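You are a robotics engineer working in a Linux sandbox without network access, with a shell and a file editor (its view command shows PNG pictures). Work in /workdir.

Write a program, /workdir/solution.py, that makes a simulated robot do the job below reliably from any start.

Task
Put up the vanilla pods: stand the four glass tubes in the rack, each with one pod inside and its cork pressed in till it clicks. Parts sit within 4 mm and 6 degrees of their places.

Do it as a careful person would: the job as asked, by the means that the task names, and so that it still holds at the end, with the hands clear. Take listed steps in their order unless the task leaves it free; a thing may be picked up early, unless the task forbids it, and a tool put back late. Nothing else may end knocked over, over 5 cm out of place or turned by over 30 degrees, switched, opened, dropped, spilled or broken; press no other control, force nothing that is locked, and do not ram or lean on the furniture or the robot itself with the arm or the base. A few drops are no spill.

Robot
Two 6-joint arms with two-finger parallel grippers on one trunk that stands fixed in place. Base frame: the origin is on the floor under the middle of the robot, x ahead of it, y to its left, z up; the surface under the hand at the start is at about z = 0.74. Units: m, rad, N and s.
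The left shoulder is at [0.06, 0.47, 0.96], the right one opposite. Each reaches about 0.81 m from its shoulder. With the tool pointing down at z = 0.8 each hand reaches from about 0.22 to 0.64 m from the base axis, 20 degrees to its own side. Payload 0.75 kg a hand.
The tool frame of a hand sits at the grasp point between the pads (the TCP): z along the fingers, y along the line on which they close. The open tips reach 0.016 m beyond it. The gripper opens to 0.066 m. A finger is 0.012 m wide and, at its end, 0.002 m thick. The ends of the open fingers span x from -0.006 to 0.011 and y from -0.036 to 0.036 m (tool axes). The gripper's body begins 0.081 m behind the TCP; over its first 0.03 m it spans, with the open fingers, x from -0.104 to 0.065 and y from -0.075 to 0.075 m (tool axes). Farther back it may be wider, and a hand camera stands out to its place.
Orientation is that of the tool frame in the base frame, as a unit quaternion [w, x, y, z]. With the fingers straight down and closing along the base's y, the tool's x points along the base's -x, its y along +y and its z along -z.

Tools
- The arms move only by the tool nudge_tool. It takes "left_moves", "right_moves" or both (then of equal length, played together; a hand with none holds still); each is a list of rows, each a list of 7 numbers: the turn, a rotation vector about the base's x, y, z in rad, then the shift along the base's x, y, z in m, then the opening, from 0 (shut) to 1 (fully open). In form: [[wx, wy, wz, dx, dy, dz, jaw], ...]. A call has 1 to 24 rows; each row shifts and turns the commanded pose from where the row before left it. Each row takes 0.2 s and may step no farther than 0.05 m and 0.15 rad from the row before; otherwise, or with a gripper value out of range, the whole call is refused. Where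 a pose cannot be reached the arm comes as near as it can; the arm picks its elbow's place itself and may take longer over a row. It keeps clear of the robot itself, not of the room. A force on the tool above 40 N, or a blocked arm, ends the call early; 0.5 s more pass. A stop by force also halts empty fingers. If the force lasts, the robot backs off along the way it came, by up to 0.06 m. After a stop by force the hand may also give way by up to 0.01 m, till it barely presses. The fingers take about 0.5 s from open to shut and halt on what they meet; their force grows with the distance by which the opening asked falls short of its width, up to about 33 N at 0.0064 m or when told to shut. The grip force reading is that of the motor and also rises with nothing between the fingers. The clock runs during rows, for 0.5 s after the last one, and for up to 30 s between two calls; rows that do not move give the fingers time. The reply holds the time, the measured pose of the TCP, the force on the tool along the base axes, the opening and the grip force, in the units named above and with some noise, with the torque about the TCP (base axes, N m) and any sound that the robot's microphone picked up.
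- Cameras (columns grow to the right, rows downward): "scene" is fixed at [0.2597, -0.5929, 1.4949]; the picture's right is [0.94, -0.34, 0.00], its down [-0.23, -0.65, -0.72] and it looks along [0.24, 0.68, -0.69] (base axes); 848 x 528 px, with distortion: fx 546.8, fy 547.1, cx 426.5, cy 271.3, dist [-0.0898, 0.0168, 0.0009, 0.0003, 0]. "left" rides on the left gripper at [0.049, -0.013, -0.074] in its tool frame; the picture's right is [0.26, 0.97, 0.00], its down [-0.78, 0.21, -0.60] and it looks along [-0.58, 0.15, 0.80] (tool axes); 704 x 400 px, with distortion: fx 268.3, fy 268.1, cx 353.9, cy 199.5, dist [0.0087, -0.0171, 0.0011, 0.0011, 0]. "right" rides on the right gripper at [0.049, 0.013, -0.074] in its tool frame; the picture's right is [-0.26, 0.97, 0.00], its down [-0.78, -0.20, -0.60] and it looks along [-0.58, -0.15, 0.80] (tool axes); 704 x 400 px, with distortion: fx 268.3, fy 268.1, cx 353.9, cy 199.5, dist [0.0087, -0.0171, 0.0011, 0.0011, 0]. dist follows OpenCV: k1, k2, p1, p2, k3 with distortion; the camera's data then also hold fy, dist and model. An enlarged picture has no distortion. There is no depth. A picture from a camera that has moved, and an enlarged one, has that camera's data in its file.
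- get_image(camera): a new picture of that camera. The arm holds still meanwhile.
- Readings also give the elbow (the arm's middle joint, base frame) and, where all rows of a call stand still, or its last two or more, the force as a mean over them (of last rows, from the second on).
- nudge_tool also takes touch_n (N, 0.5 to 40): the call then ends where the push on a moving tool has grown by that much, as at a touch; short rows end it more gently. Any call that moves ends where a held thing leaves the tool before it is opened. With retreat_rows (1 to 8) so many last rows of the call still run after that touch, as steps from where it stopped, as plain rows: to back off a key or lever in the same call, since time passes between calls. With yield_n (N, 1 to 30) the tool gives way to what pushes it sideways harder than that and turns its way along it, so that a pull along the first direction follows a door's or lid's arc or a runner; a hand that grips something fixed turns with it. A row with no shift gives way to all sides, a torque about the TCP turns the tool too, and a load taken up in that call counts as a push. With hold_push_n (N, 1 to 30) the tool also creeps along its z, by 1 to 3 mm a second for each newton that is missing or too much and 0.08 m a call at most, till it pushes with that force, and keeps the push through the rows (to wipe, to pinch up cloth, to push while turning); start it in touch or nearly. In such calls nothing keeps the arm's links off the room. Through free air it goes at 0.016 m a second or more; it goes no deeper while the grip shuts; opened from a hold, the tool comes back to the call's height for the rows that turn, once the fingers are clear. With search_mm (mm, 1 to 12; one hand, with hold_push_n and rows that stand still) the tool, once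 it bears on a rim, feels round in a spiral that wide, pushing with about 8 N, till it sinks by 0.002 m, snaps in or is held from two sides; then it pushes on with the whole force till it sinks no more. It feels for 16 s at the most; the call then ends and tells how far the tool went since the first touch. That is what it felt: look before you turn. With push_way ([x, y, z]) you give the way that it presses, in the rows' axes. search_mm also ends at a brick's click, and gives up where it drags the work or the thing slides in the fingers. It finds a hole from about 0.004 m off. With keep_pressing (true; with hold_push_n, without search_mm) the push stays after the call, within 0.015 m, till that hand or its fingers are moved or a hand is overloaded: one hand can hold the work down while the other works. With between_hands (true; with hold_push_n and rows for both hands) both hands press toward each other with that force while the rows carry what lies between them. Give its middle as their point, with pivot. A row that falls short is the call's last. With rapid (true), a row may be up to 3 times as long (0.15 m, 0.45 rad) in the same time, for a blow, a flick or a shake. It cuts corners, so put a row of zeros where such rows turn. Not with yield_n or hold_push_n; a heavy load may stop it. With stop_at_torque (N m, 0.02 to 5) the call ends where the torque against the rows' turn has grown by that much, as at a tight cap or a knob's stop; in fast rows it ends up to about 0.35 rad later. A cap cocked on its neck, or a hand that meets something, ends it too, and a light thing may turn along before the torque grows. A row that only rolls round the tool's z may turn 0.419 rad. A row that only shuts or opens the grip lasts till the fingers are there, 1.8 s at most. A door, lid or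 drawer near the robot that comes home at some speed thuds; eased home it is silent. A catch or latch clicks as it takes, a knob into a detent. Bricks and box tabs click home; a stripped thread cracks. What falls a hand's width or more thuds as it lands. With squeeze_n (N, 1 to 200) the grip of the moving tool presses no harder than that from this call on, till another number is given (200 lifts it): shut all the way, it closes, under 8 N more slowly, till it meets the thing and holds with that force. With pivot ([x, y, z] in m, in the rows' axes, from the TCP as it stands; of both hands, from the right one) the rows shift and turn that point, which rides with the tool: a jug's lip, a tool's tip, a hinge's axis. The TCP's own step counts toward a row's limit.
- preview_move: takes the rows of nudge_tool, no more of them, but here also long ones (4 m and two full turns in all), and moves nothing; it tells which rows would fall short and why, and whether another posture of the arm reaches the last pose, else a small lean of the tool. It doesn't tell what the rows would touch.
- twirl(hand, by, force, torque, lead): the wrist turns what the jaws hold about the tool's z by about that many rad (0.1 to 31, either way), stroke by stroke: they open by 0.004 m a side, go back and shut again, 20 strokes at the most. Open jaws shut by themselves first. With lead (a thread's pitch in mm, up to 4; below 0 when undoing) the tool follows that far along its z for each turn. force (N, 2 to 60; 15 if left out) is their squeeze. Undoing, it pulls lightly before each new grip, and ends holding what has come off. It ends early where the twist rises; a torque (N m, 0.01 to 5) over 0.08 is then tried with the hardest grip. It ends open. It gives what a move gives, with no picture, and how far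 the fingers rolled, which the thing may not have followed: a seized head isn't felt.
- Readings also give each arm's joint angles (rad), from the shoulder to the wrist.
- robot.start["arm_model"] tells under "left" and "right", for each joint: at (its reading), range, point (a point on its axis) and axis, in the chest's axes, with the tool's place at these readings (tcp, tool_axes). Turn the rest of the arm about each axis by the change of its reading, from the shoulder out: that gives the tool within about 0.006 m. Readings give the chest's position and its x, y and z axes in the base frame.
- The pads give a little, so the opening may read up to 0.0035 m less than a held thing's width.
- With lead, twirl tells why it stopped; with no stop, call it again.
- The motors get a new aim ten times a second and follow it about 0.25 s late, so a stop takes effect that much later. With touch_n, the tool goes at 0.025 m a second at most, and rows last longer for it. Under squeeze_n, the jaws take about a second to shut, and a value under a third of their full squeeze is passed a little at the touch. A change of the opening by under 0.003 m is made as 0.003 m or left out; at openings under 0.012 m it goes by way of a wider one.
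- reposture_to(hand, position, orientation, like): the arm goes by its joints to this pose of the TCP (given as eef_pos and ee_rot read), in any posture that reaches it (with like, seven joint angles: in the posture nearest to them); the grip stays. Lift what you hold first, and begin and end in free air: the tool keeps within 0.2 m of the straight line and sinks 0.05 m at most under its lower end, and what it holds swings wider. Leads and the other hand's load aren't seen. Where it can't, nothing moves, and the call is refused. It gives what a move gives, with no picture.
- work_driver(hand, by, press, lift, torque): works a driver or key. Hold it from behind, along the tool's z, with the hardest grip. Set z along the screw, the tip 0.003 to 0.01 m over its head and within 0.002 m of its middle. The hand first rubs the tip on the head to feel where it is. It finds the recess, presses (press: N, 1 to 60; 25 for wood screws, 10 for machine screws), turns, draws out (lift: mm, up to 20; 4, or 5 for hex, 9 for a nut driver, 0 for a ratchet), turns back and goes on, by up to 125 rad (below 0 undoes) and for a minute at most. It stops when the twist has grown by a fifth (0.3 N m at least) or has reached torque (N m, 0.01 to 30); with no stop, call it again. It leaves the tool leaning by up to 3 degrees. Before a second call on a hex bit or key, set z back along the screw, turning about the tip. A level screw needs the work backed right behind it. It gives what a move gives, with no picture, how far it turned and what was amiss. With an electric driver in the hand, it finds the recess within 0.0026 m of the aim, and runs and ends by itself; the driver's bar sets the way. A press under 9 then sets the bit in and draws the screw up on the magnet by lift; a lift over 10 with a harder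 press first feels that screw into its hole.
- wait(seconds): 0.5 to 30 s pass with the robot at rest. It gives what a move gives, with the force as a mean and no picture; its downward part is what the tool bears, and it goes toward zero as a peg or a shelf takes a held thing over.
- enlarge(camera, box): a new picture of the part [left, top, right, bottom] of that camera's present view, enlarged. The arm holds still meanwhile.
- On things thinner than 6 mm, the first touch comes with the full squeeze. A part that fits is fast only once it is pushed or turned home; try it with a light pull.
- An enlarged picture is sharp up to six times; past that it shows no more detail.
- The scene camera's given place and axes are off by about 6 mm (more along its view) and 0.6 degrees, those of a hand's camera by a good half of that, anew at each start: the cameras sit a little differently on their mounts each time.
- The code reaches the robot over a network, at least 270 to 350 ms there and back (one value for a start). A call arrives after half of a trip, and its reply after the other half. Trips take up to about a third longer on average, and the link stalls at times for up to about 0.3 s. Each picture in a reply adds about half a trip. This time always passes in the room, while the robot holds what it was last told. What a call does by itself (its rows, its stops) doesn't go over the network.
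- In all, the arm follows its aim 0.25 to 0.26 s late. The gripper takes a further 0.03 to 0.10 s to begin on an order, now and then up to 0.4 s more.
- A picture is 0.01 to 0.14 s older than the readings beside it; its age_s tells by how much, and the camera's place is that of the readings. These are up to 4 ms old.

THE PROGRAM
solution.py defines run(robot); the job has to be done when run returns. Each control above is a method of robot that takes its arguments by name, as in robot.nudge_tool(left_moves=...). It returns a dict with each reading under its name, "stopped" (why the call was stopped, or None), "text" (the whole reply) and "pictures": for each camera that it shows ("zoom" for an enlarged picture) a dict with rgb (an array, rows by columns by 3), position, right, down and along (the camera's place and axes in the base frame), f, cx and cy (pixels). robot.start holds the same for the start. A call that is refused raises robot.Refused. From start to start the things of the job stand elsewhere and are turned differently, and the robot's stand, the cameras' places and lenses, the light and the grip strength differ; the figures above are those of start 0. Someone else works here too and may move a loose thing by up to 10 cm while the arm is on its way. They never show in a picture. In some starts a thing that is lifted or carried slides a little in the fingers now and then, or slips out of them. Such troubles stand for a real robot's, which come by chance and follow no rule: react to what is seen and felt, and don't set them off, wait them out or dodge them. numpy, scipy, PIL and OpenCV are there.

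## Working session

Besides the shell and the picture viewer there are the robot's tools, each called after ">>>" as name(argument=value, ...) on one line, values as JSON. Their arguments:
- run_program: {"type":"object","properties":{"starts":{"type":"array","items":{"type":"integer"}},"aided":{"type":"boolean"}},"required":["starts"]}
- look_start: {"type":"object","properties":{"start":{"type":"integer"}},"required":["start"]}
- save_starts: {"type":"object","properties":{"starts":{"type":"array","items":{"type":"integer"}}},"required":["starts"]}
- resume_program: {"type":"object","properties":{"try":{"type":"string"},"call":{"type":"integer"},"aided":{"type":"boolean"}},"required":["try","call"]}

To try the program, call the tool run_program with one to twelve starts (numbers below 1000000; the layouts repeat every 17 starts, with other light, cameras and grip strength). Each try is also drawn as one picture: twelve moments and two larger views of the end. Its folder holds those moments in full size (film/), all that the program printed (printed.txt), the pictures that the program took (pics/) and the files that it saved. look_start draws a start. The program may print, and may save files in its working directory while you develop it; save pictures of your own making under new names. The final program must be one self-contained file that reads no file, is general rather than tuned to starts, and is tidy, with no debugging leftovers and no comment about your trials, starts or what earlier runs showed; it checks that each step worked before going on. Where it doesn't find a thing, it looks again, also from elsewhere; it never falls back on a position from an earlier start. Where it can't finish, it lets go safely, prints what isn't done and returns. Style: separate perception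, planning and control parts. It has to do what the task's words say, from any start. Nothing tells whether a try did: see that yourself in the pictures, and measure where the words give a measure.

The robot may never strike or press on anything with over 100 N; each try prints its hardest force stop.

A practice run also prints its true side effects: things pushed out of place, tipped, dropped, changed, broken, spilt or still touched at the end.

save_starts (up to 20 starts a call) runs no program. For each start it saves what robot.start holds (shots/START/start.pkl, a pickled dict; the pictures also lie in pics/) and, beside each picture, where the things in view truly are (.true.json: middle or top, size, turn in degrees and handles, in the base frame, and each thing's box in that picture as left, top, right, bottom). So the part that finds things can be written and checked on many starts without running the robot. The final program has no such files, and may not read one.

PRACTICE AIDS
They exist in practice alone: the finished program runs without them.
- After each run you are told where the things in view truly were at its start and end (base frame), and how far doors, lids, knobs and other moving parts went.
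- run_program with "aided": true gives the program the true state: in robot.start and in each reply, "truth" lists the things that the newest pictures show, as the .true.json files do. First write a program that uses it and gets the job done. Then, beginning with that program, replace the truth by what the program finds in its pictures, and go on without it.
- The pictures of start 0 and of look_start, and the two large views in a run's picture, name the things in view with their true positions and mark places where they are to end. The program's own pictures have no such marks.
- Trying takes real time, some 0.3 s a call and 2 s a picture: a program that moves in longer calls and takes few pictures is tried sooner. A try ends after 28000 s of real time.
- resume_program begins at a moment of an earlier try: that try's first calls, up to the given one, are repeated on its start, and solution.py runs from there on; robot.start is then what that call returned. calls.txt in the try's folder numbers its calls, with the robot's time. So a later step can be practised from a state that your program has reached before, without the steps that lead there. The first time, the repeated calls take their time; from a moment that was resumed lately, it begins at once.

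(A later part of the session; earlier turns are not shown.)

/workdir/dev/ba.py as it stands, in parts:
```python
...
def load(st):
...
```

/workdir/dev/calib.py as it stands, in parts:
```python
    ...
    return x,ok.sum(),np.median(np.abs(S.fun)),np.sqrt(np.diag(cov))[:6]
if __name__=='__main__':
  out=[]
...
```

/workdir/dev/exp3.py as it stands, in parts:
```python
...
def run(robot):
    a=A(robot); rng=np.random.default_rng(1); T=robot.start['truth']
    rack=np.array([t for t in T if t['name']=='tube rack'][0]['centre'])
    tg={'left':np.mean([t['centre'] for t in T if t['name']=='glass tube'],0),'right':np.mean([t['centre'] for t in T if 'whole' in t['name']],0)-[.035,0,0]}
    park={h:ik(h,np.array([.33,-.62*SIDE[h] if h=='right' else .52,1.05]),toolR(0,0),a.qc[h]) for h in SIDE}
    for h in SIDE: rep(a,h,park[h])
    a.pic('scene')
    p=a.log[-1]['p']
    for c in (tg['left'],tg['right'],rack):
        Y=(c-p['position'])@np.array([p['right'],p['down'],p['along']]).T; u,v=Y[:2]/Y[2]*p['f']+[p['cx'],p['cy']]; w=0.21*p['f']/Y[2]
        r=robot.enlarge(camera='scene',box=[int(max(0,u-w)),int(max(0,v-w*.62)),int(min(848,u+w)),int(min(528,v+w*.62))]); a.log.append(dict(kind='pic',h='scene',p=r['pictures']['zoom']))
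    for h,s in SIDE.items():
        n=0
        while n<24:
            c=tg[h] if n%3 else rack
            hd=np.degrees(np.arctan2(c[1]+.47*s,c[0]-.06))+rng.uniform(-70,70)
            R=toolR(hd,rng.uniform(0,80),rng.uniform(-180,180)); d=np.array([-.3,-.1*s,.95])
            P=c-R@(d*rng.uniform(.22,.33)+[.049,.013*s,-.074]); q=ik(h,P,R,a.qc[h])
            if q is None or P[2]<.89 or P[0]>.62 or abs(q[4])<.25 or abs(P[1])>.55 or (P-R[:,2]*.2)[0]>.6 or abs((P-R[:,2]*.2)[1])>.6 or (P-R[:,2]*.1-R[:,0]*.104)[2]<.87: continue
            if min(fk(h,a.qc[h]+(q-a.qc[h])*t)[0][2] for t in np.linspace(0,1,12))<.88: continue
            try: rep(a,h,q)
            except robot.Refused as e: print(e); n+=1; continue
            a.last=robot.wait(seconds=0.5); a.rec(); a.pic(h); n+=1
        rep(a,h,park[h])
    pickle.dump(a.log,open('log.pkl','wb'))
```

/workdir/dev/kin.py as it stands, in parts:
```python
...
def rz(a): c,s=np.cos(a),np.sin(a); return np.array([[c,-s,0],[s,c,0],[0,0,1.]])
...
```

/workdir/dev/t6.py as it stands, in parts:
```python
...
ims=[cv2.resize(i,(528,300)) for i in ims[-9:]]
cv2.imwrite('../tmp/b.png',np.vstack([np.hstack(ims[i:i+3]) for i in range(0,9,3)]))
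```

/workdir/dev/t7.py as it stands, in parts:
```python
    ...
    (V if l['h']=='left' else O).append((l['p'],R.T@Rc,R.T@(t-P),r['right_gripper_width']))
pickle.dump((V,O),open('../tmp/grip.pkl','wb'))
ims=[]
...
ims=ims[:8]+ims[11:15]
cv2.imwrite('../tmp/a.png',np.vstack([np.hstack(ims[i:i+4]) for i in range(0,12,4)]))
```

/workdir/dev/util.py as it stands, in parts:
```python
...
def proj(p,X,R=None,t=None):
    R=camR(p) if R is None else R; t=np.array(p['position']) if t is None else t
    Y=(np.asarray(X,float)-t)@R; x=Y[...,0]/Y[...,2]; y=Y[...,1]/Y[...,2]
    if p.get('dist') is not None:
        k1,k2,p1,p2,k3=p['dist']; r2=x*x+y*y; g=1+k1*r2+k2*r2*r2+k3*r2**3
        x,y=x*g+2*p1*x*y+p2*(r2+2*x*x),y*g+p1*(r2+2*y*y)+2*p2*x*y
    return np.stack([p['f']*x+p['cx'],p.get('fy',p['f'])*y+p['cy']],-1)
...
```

View /workdir/tmp/a.png

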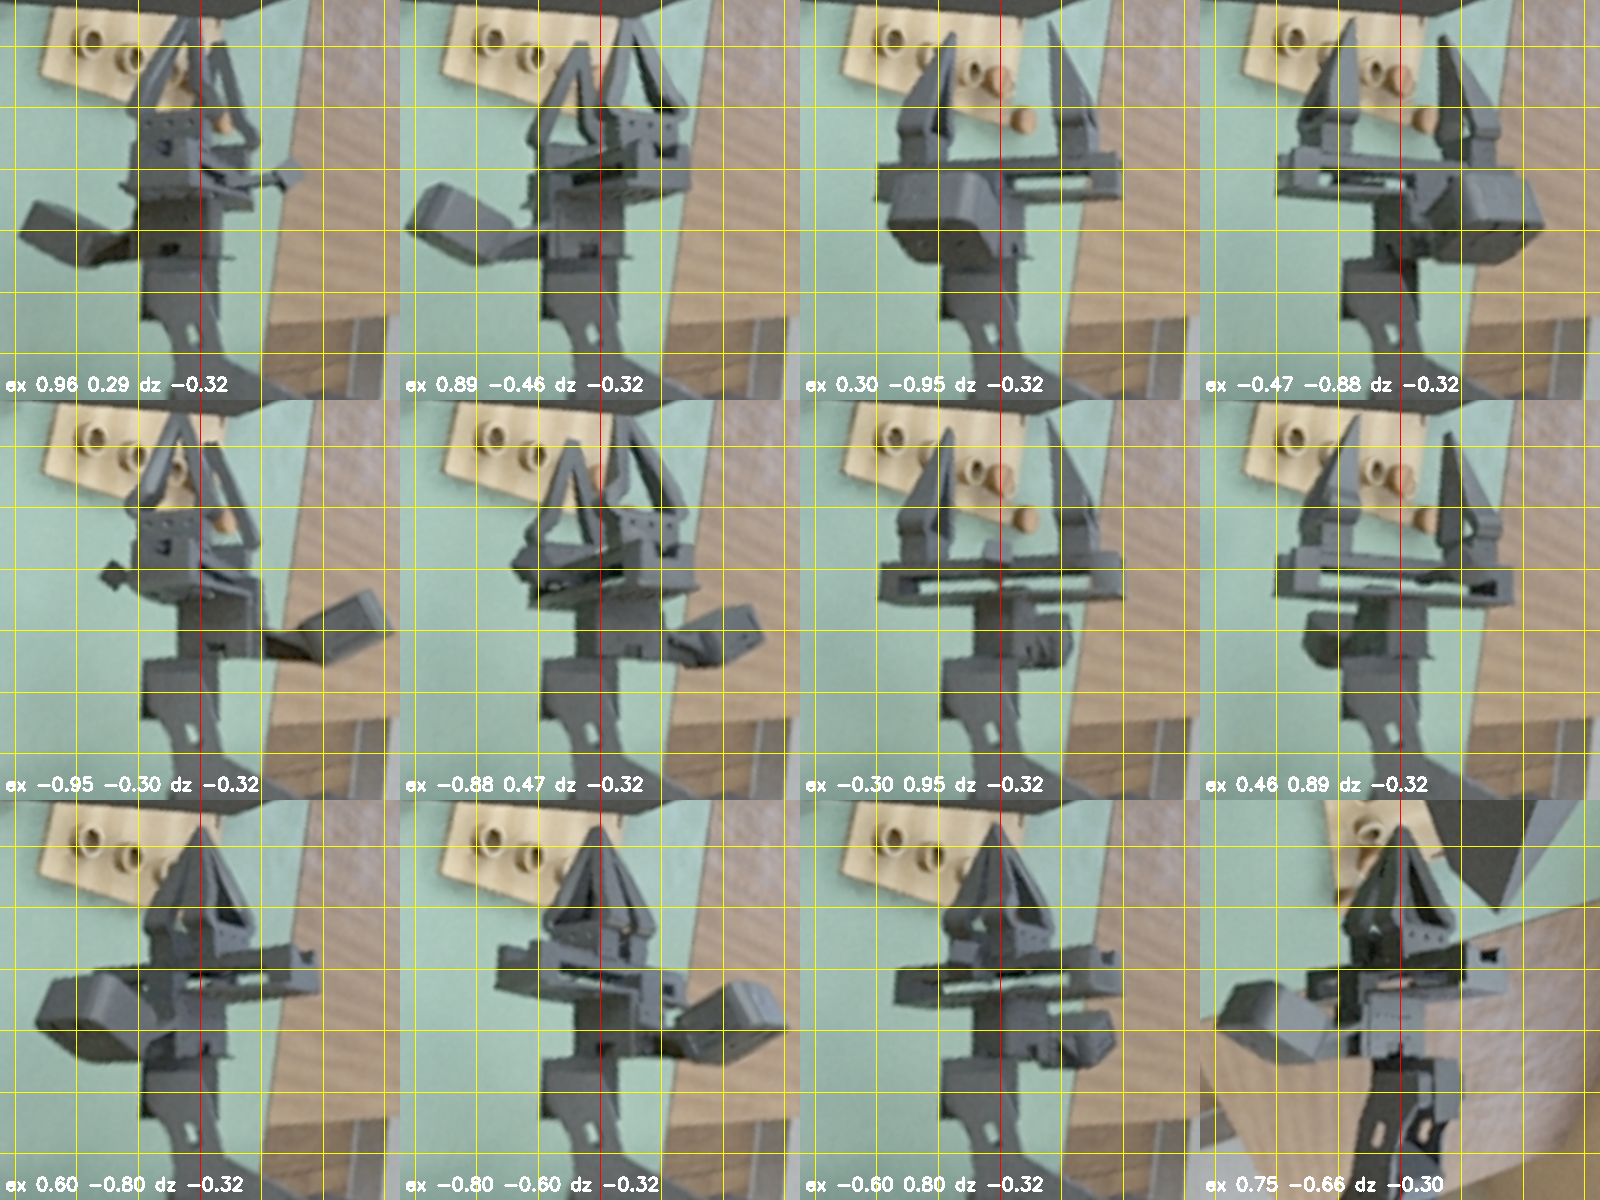

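```bash
cd /workdir/dev; cat > t8.py <<'E'
from util import *; from kin import *
import glob
for s in sorted(glob.glob('../shots/*'),key=lambda s:int(s.split('/')[-1])):
    S=pickle.load(open(s+'/start.pkl','rb')); p=S['pictures']['scene']
    print(s.split('/')[-1],np.round(p['position'],2),round(p['f']),'L',np.round(S['left_eef_pos'],2),'R',np.round(S['right_eef_pos'],2), 'corners',[tuple(proj(p,c).round().astype(int).tolist()) for c in ([.25,-.45,.74],[.75,-.45,.74],[.75,.62,.74],[.25,.62,.74])])
print(S.keys()); print({k:v for k,v in p.items() if k!='rgb'})
E
python t8.py; ls ../runs/003_start12 ../runs/003_start12/pics | head -40
```

```text
0 [ 0.26 -0.59  1.49] 547 L [0.31 0.17 1.04] R [ 0.27 -0.09  1.09] corners [(378, 655), (720, 510), (446, 136), (259, 172)]
1 [ 0.06 -0.78  1.67] 466 L [0.32 0.14 1.06] R [ 0.32 -0.72  1.  ] corners [(423, 409), (597, 304), (386, 101), (255, 145)]
2 [ 0.17 -0.67  1.39] 617 L [0.35 0.06 1.02] R [ 0.34 -0.24  1.07] corners [(379, 664), (724, 444), (360, 134), (152, 187)]
3 [ 0.28 -0.56  1.59] 520 L [0.33 0.13 1.  ] R [ 0.35 -0.22  1.03] corners [(378, 589), (666, 465), (433, 108), (256, 148)]
4 [ 0.13 -0.91  1.71] 672 L [0.39 0.2  1.01] R [ 0.39 -0.16  0.97] corners [(375, 562), (648, 447), (408, 153), (231, 194)]
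5 [ 0.03 -0.67  1.91] 672 L [0.33 0.12 1.03] R [ 0.31 -0.17  1.06] corners [(455, 572), (657, 410), (357, 128), (188, 206)]
6 [-0.01 -0.57  1.79] 499 L [0.27 0.09 1.06] R [ 0.31 -0.73  0.96] corners [(465, 424), (588, 269), (300, 90), (171, 178)]
7 [-0.17 -0.8   2.2 ] 672 L [0.33 0.13 1.04] R [ 0.27 -0.09  1.08] corners [(472, 509), (620, 382), (366, 162), (231, 234)]
8 [ 0.01 -0.94  1.59] 672 L [0.32 0.15 1.03] R [ 0.31 -0.16  1.07] corners [(413, 554), (675, 427), (398, 180), (224, 221)]
9 [ 0.25 -0.45  1.58] 539 L [0.36 0.21 1.  ] R [ 0.32 -0.14  1.01] corners [(424, 678), (716, 496), (414, 115), (223, 173)]
10 [ 0.17 -0.85  1.82] 672 L [0.27 0.1  1.06] R [ 0.45 -0.31  1.01] corners [(379, 554), (641, 445), (416, 126), (239, 170)]
11 [ 0.15 -0.67  1.95] 672 L [0.34 0.08 0.97] R [ 0.37 -0.2   1.03] corners [(411, 544), (635, 403), (370, 81), (194, 152)]
12 [0.29 0.2  1.79] 662 L [0.32 0.14 1.05] R [ 0.39 -0.13  0.97] corners [(782, 290), (625, 57), (74, 317), (187, 611)]
13 [ 0.09 -0.74  1.83] 672 L [0.33 0.13 1.  ] R [ 0.35 -0.22  1.03] corners [(429, 577), (669, 436), (397, 124), (219, 183)]
14 [ 0.01 -0.99  2.04] 672 L [0.35 0.23 1.01] R [ 0.35 -0.06  1.02] corners [(418, 537), (621, 442), (417, 184), (267, 227)]
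15 [ 0.21 -0.73  1.78] 672 L [0.34 0.1  1.  ] R [ 0.32 -0.73  1.06] corners [(382, 591), (666, 469), (424, 107), (233, 155)]
16 [ 0.34 -0.73  1.49] 532 L [0.34 0.07 0.97] R [ 0.34 -0.24  1.08] corners [(313, 545), (649, 461), (455, 121), (280, 143)]
17 [ 0.19 -0.89  1.67] 672 L [0.41 0.24 1.01] R [ 0.34 -0.08  1.  ] corners [(362, 581), (665, 480), (440, 157), (256, 189)]
29 [ 0.03 -0.91  2.02] 609 L [0.32 0.16 1.07] R [ 0.33 -0.71  1.06] corners [(417, 429), (599, 335), (400, 91), (258, 140)]
34 [ 0.33 -0.66  1.43] 536 L [0.32 0.15 1.03] R [ 0.28 -0.07  1.06] corners [(317, 628), (708, 535), (480, 151), (296, 170)]
46 [-0.08 -1.18  1.79] 672 L [0.32 0.14 1.01] R [ 0.32 -0.15  1.07] corners [(407, 496), (615, 408), (403, 201), (256, 236)]
1000 [-0.12 -1.12  1.81] 672 L [0.35 0.22 1.01] R [ 0.34 -0.09  1.04] corners [(431, 519), (634, 423), (407, 210), (259, 249)]
1001 [ 0.31 -0.65  1.43] 528 L [0.32 0.14 1.05] R [ 0.31 -0.17  1.05] corners [(329, 618), (699, 500), (455, 137), (272, 162)]
1002 [-0.12 -1.16  1.98] 672 L [0.28 0.08 1.06] R [ 0.36 -0.22  1.03] corners [(401, 466), (581, 372), (373, 168), (233, 213)]
1003 [-0.08 -0.8   2.22] 672 L [0.36 0.2  1.05] R [ 0.33 -0.12  1.02] corners [(464, 515), (629, 400), (396, 154), (255, 217)]
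1004 [0.3  0.61 1.61] 534 L [0.26 0.12 1.08] R [ 0.3  -0.18  1.08] corners [(638, 163), (448, 104), (168, 491), (455, 660)]
1005 [ 0.19 -0.65  1.43] 594 L [0.35 0.07 1.01] R [ 0.3  -0.18  1.07] corners [(380, 657), (708, 448), (366, 132), (165, 185)]
dict_keys(['stopped', 'text', 't', 'left_eef_pos', 'left_ee_rot', 'left_ft_force', 'left_moment', 'left_gripper_width', 'left_finger_force', 'left_joint angles', 'left_elbow', 'right_eef_pos', 'right_ee_rot', 'right_ft_force', 'right_moment', 'right_gripper_width', 'right_finger_force', 'right_joint angles', 'right_elbow', 'chest position', 'chest axes', 'pictures', 'arm_model'])
{'position': array([ 0.1921, -0.6468,  1.4296]), 'right': array([ 0.865 , -0.5018,  0.    ]), 'down': array([-0.3219, -0.5549, -0.7671]), 'along': array([ 0.385 ,  0.6635, -0.6415]), 'f': 594.0, 'cx': 426.5, 'cy': 271.3, 'fy': 594.4, 'dist': array([-0.0898,  0.0168,  0.0009,  0.0003,  0.    ]), 'model': 'radial', 'age_s': 0.053}
../runs/003_start12:
calls.txt
film
film.png
pics
printed.txt
solution.py

../runs/003_start12/pics:
000_left.json
000_left.png
000_right.json
000_right.png
000_scene.json
000_scene.png
001_zoom.json
001_zoom.png
002_zoom.json
002_zoom.png
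003_zoom.json
003_zoom.png
004_zoom.json
004_zoom.png
005_zoom.json
005_zoom.png
006_zoom.json
006_zoom.png
007_zoom.json
007_zoom.png
008_zoom.json
008_zoom.png
009_zoom.json
009_zoom.png
010_zoom.json
010_zoom.png
012_zoom.json
012_zoom.png
```

```bash
cd /workdir/dev; cat > truth.py <<'E'
from util import *; from kin import *
import glob
def things(st):
    T={}
    for s in glob.glob('/workdir/shots/*'):
        if int(s.split('/')[-1])%17!=st%17: continue
        for c in ('scene','left','right'):
            for t in json.load(open(f'{s}/pics/000_{c}.true.json'))['things']: T[(t['name'],tuple(t['centre']))]=t
    return list(T.values())
def axis(t): return Rot.from_euler('ZX',[t['yaw'],t['tilt']],degrees=True).as_matrix()[:,2]
def boards(st):
    T=things(st); pods=np.array([t['centre'] for t in T if 'pod' in t['name'] and 'board' not in t['name']]); tubes=np.array([t['centre'] for t in T if t['name']=='glass tube'])
    def row(P):
        P=P[np.argsort(P[:,1])]; d=P[-1]-P[0]; return P.mean(0),np.arctan2(-d[0],d[1])
    pc,pa=row(pods); tc,ta=row(tubes); r=[t for t in T if t['name']=='tube rack'][0]
    return dict(pod=np.r_[(pc+rz(pa)@[-0.035,-0.001,0])[:2],pa],tube=np.r_[(tc+rz(ta)@[0,0.001,0])[:2],ta],rack=np.r_[r['centre'][:2],np.radians(r['yaw'])])
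if __name__=='__main__':
    ims=[]
    for st in range(17):
        im=np.full((420,260,3),255,np.uint8); f=lambda p:(int((p[0]-.15)*370),int((.62-p[1])*370)); B=boards(st)
        for k,(a,b) in dict(pod=(.125,.11),tube=(.11,.125),rack=(.115,.045)).items():
            w=B[k]; cv2.polylines(im,[np.array([f(rz(w[2])@[i*a,j*b,0]+[w[0],w[1],0]) for i,j in((1,1),(-1,1),(-1,-1),(1,-1))])],True,(0,0,0))
        for t in things(st):
            c=np.array(t['centre'])
            if t['name']=='cork': cv2.circle(im,f(c),5,{0:(0,150,0),1:(255,0,0),2:(0,0,255)}[int(round(t['tilt']/90))],-1); print(st,t['centre'],t['yaw'],t['tilt'],end=' | ')
            elif t['name']!='tube rack' and t['size'][2]>.1 and t['size'][0]<.03: cv2.line(im,f(c-axis(t)*t['size'][2]/2),f(c+axis(t)*t['size'][2]/2),(90,90,90),2)
        print('rack',B['rack'][:2],round(np.degrees(B['rack'][2])%180))
        cv2.circle(im,f([.06,.47]),int(.6*370),(200,200,200)); cv2.circle(im,f([.06,-.47]),int(.6*370),(200,200,200)); cv2.drawMarker(im,f([.385,.03]),(0,0,255),0,8)
        cv2.putText(im,str(st),(5,25),0,.8,0,2); im[:,-1]=0; im[-1]=0; ims.append(im)
    ims.append(im*0); cv2.imwrite('../tmp/a.png',np.vstack([np.hstack(ims[i:i+6]) for i in (0,6,12)]))
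E
python truth.py
```

```text
0 [0.461, -0.048, 0.762] 89.0 0 | 0 [0.562, -0.309, 0.753] 109.0 180 | 0 [0.486, -0.097, 0.762] 75.0 3 | 0 [0.486, -0.225, 0.763] -90.0 0 | rack [0.553 0.194] 176
1 [0.501, -0.047, 0.753] -90.0 180 | 1 [0.477, -0.254, 0.762] -15.0 3 | 1 [0.581, -0.321, 0.753] 97.0 0 | 1 [0.452, -0.32, 0.753] -175.0 0 | rack [0.557 0.077] 39
2 [0.507, -0.121, 0.754] -1.0 90 | 2 [0.386, -0.178, 0.753] -72.0 180 | 2 [0.515, -0.236, 0.762] -71.0 0 | 2 [0.409, -0.279, 0.753] -12.0 180 | 2 [0.515, -0.237, 0.762] -71.0 0 | rack [ 0.554 -0.02 ] 164
3 [0.437, -0.285, 0.753] -165.0 0 | 3 [0.447, -0.18, 0.762] 147.0 0 | 3 [0.481, -0.232, 0.763] -87.0 0 | 3 [0.526, -0.368, 0.753] 173.0 180 | rack [0.617 0.069] 65
4 [0.508, -0.175, 0.762] 0.0 0 | 4 [0.627, -0.365, 0.753] -139.0 180 | 4 [0.46, -0.208, 0.762] -124.0 3 | 4 [0.45, -0.105, 0.762] -178.0 0 | rack [0.541 0.018] 27
5 [0.478, -0.236, 0.763] 60.0 0 | 5 [0.475, -0.183, 0.763] -87.0 0 | 5 [0.636, -0.368, 0.753] -53.0 180 | 5 [0.5, -0.307, 0.762] 99.0 0 | rack [0.54  0.049] 35
6 [0.433, -0.145, 0.753] -5.0 0 | 6 [0.478, -0.174, 0.763] -90.0 0 | 6 [0.674, -0.32, 0.753] -54.0 0 | 6 [0.377, -0.297, 0.753] 62.0 180 | rack [0.563 0.07 ] 32
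7 [0.461, -0.178, 0.762] -131.0 0 | 7 [0.569, -0.046, 0.753] -50.0 180 | 7 [0.469, -0.109, 0.762] -29.0 0 | 7 [0.516, -0.164, 0.762] 76.0 0 | rack [0.603 0.092] 8
8 [0.411, -0.092, 0.754] 110.0 90 | 8 [0.607, -0.345, 0.753] -132.0 180 | 8 [0.481, -0.18, 0.762] 114.0 4 | 8 [0.506, -0.258, 0.762] 135.0 3 | rack [0.579 0.098] 149
9 [0.478, -0.072, 0.763] -90.0 0 | 9 [0.478, -0.124, 0.763] -90.0 0 | 9 [0.478, -0.176, 0.763] -90.0 0 | 9 [0.463, -0.249, 0.762] -4.0 3 | rack [0.606 0.114] 94
10 [0.46, -0.157, 0.762] 77.0 3 | 10 [0.42, -0.253, 0.754] -114.0 90 | 10 [0.506, -0.175, 0.762] 82.0 0 | 10 [0.636, -0.369, 0.753] 51.0 0 | rack [0.585 0.022] 118
11 [0.381, -0.172, 0.752] -25.0 64 | 11 [0.522, -0.26, 0.762] 77.0 3 | 11 [0.486, -0.399, 0.753] -73.0 180 | 11 [0.4, -0.262, 0.753] 176.0 180 | rack [0.54  0.024] 130
12 [0.507, -0.097, 0.762] -11.0 3 | 12 [0.476, -0.19, 0.762] 112.0 3 | 12 [0.614, -0.024, 0.753] 78.0 180 | 12 [0.431, -0.08, 0.754] 77.0 90 | rack [0.529 0.074] 82
13 [0.404, -0.261, 0.754] 67.0 90 | 13 [0.453, -0.149, 0.762] -169.0 0 | 13 [0.632, -0.315, 0.762] 91.0 0 | 13 [0.503, -0.31, 0.762] -176.0 0 | rack [0.584 0.072] 5
14 [0.493, 0.092, 0.754] -59.0 90 | 14 [0.658, -0.216, 0.752] -129.0 64 | 14 [0.476, -0.109, 0.762] -157.0 0 | 14 [0.468, -0.184, 0.763] -82.0 0 | 14 [0.476, -0.11, 0.762] -157.0 0 | 14 [0.468, -0.185, 0.763] -82.0 0 | rack [0.547 0.227] 13
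15 [0.494, -0.129, 0.762] 104.0 3 | 15 [0.475, -0.175, 0.763] -87.0 0 | 15 [0.45, -0.261, 0.762] 21.0 0 | 15 [0.482, -0.323, 0.752] -154.0 65 | rack [0.553 0.071] 26
16 [0.476, -0.16, 0.762] 80.0 4 | 16 [0.45, -0.241, 0.762] -88.0 0 | 16 [0.46, -0.292, 0.762] -12.0 3 | 16 [0.575, -0.417, 0.753] -7.0 180 | rack [0.567 0.02 ] 61
```

View /workdir/tmp/a.png

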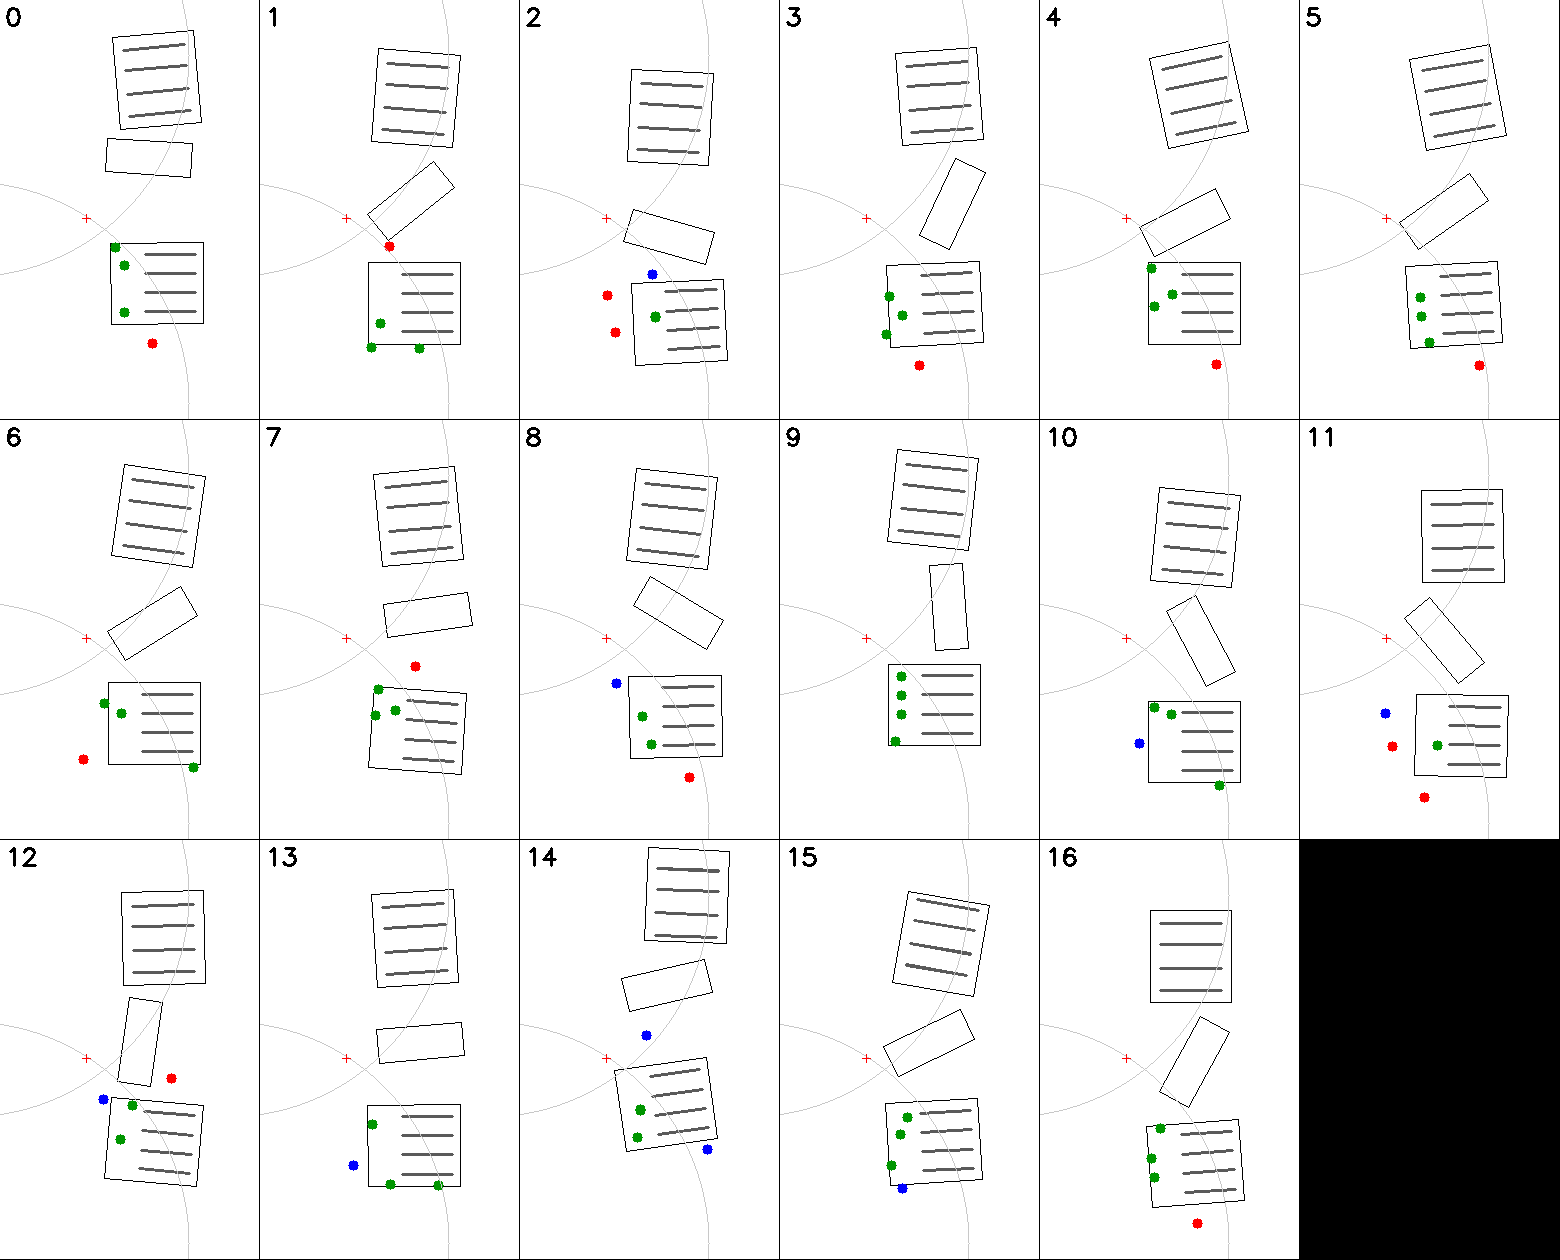

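```bash
cd /workdir/dev; cat > t9.py <<'E'
from util import *
import glob
fs=sorted(glob.glob('../runs/003_start12/pics/*_zoom.png'))
ims=[cv2.imread(f) for f in fs]; print([i.shape for i in ims])
ims=[cv2.resize(i,(640,400),interpolation=cv2.INTER_AREA) for i in ims[:6]]
cv2.imwrite('../tmp/a.png',np.vstack([np.hstack(ims[i:i+2]) for i in range(0,6,2)]))
print(open(fs[0].replace('.png','.json')).read())
V,O=pickle.load(open('../tmp/grip.pkl','rb'))
ims=[]
for p,R,t,w in O[-7:][::2]:
    im=cv2.resize(p['rgb'][100:220,250:520,::-1],None,fx=3,fy=3,interpolation=cv2.INTER_CUBIC); im=(255*(im/255.)**.5).astype(np.uint8)
    for s in(1,-1):
        for x in (-.006,0,.006,.011):
            for z in (0,.016):
                u=(proj(p,[x,s*w/2,z],R,t)-[250,100]+.5)*3-.5; cv2.circle(im,tuple(u.round().astype(int)),2,(0,0,255) if z else (0,255,255),-1)
    ims.append(im)
cv2.imwrite('../tmp/b.png',np.vstack([np.hstack(ims[i:i+2]) for i in (0,2)]))
E
python t9.py
```

```text
[(527, 848, 3), (527, 848, 3), (527, 848, 3), (527, 848, 3), (527, 848, 3), (527, 848, 3), (527, 848, 3), (527, 848, 3), (527, 848, 3), (527, 848, 3), (527, 848, 3)]
{"position": [0.2876, 0.2002, 1.7894], "right": [-0.4579, -0.889, 0.0], "down": [-0.8553, 0.4405, -0.2726], "along": [0.2424, -0.1248, -0.9621], "f": 1530.3, "cx": 642.6, "cy": 645.5, "age_s": 0.094}
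```

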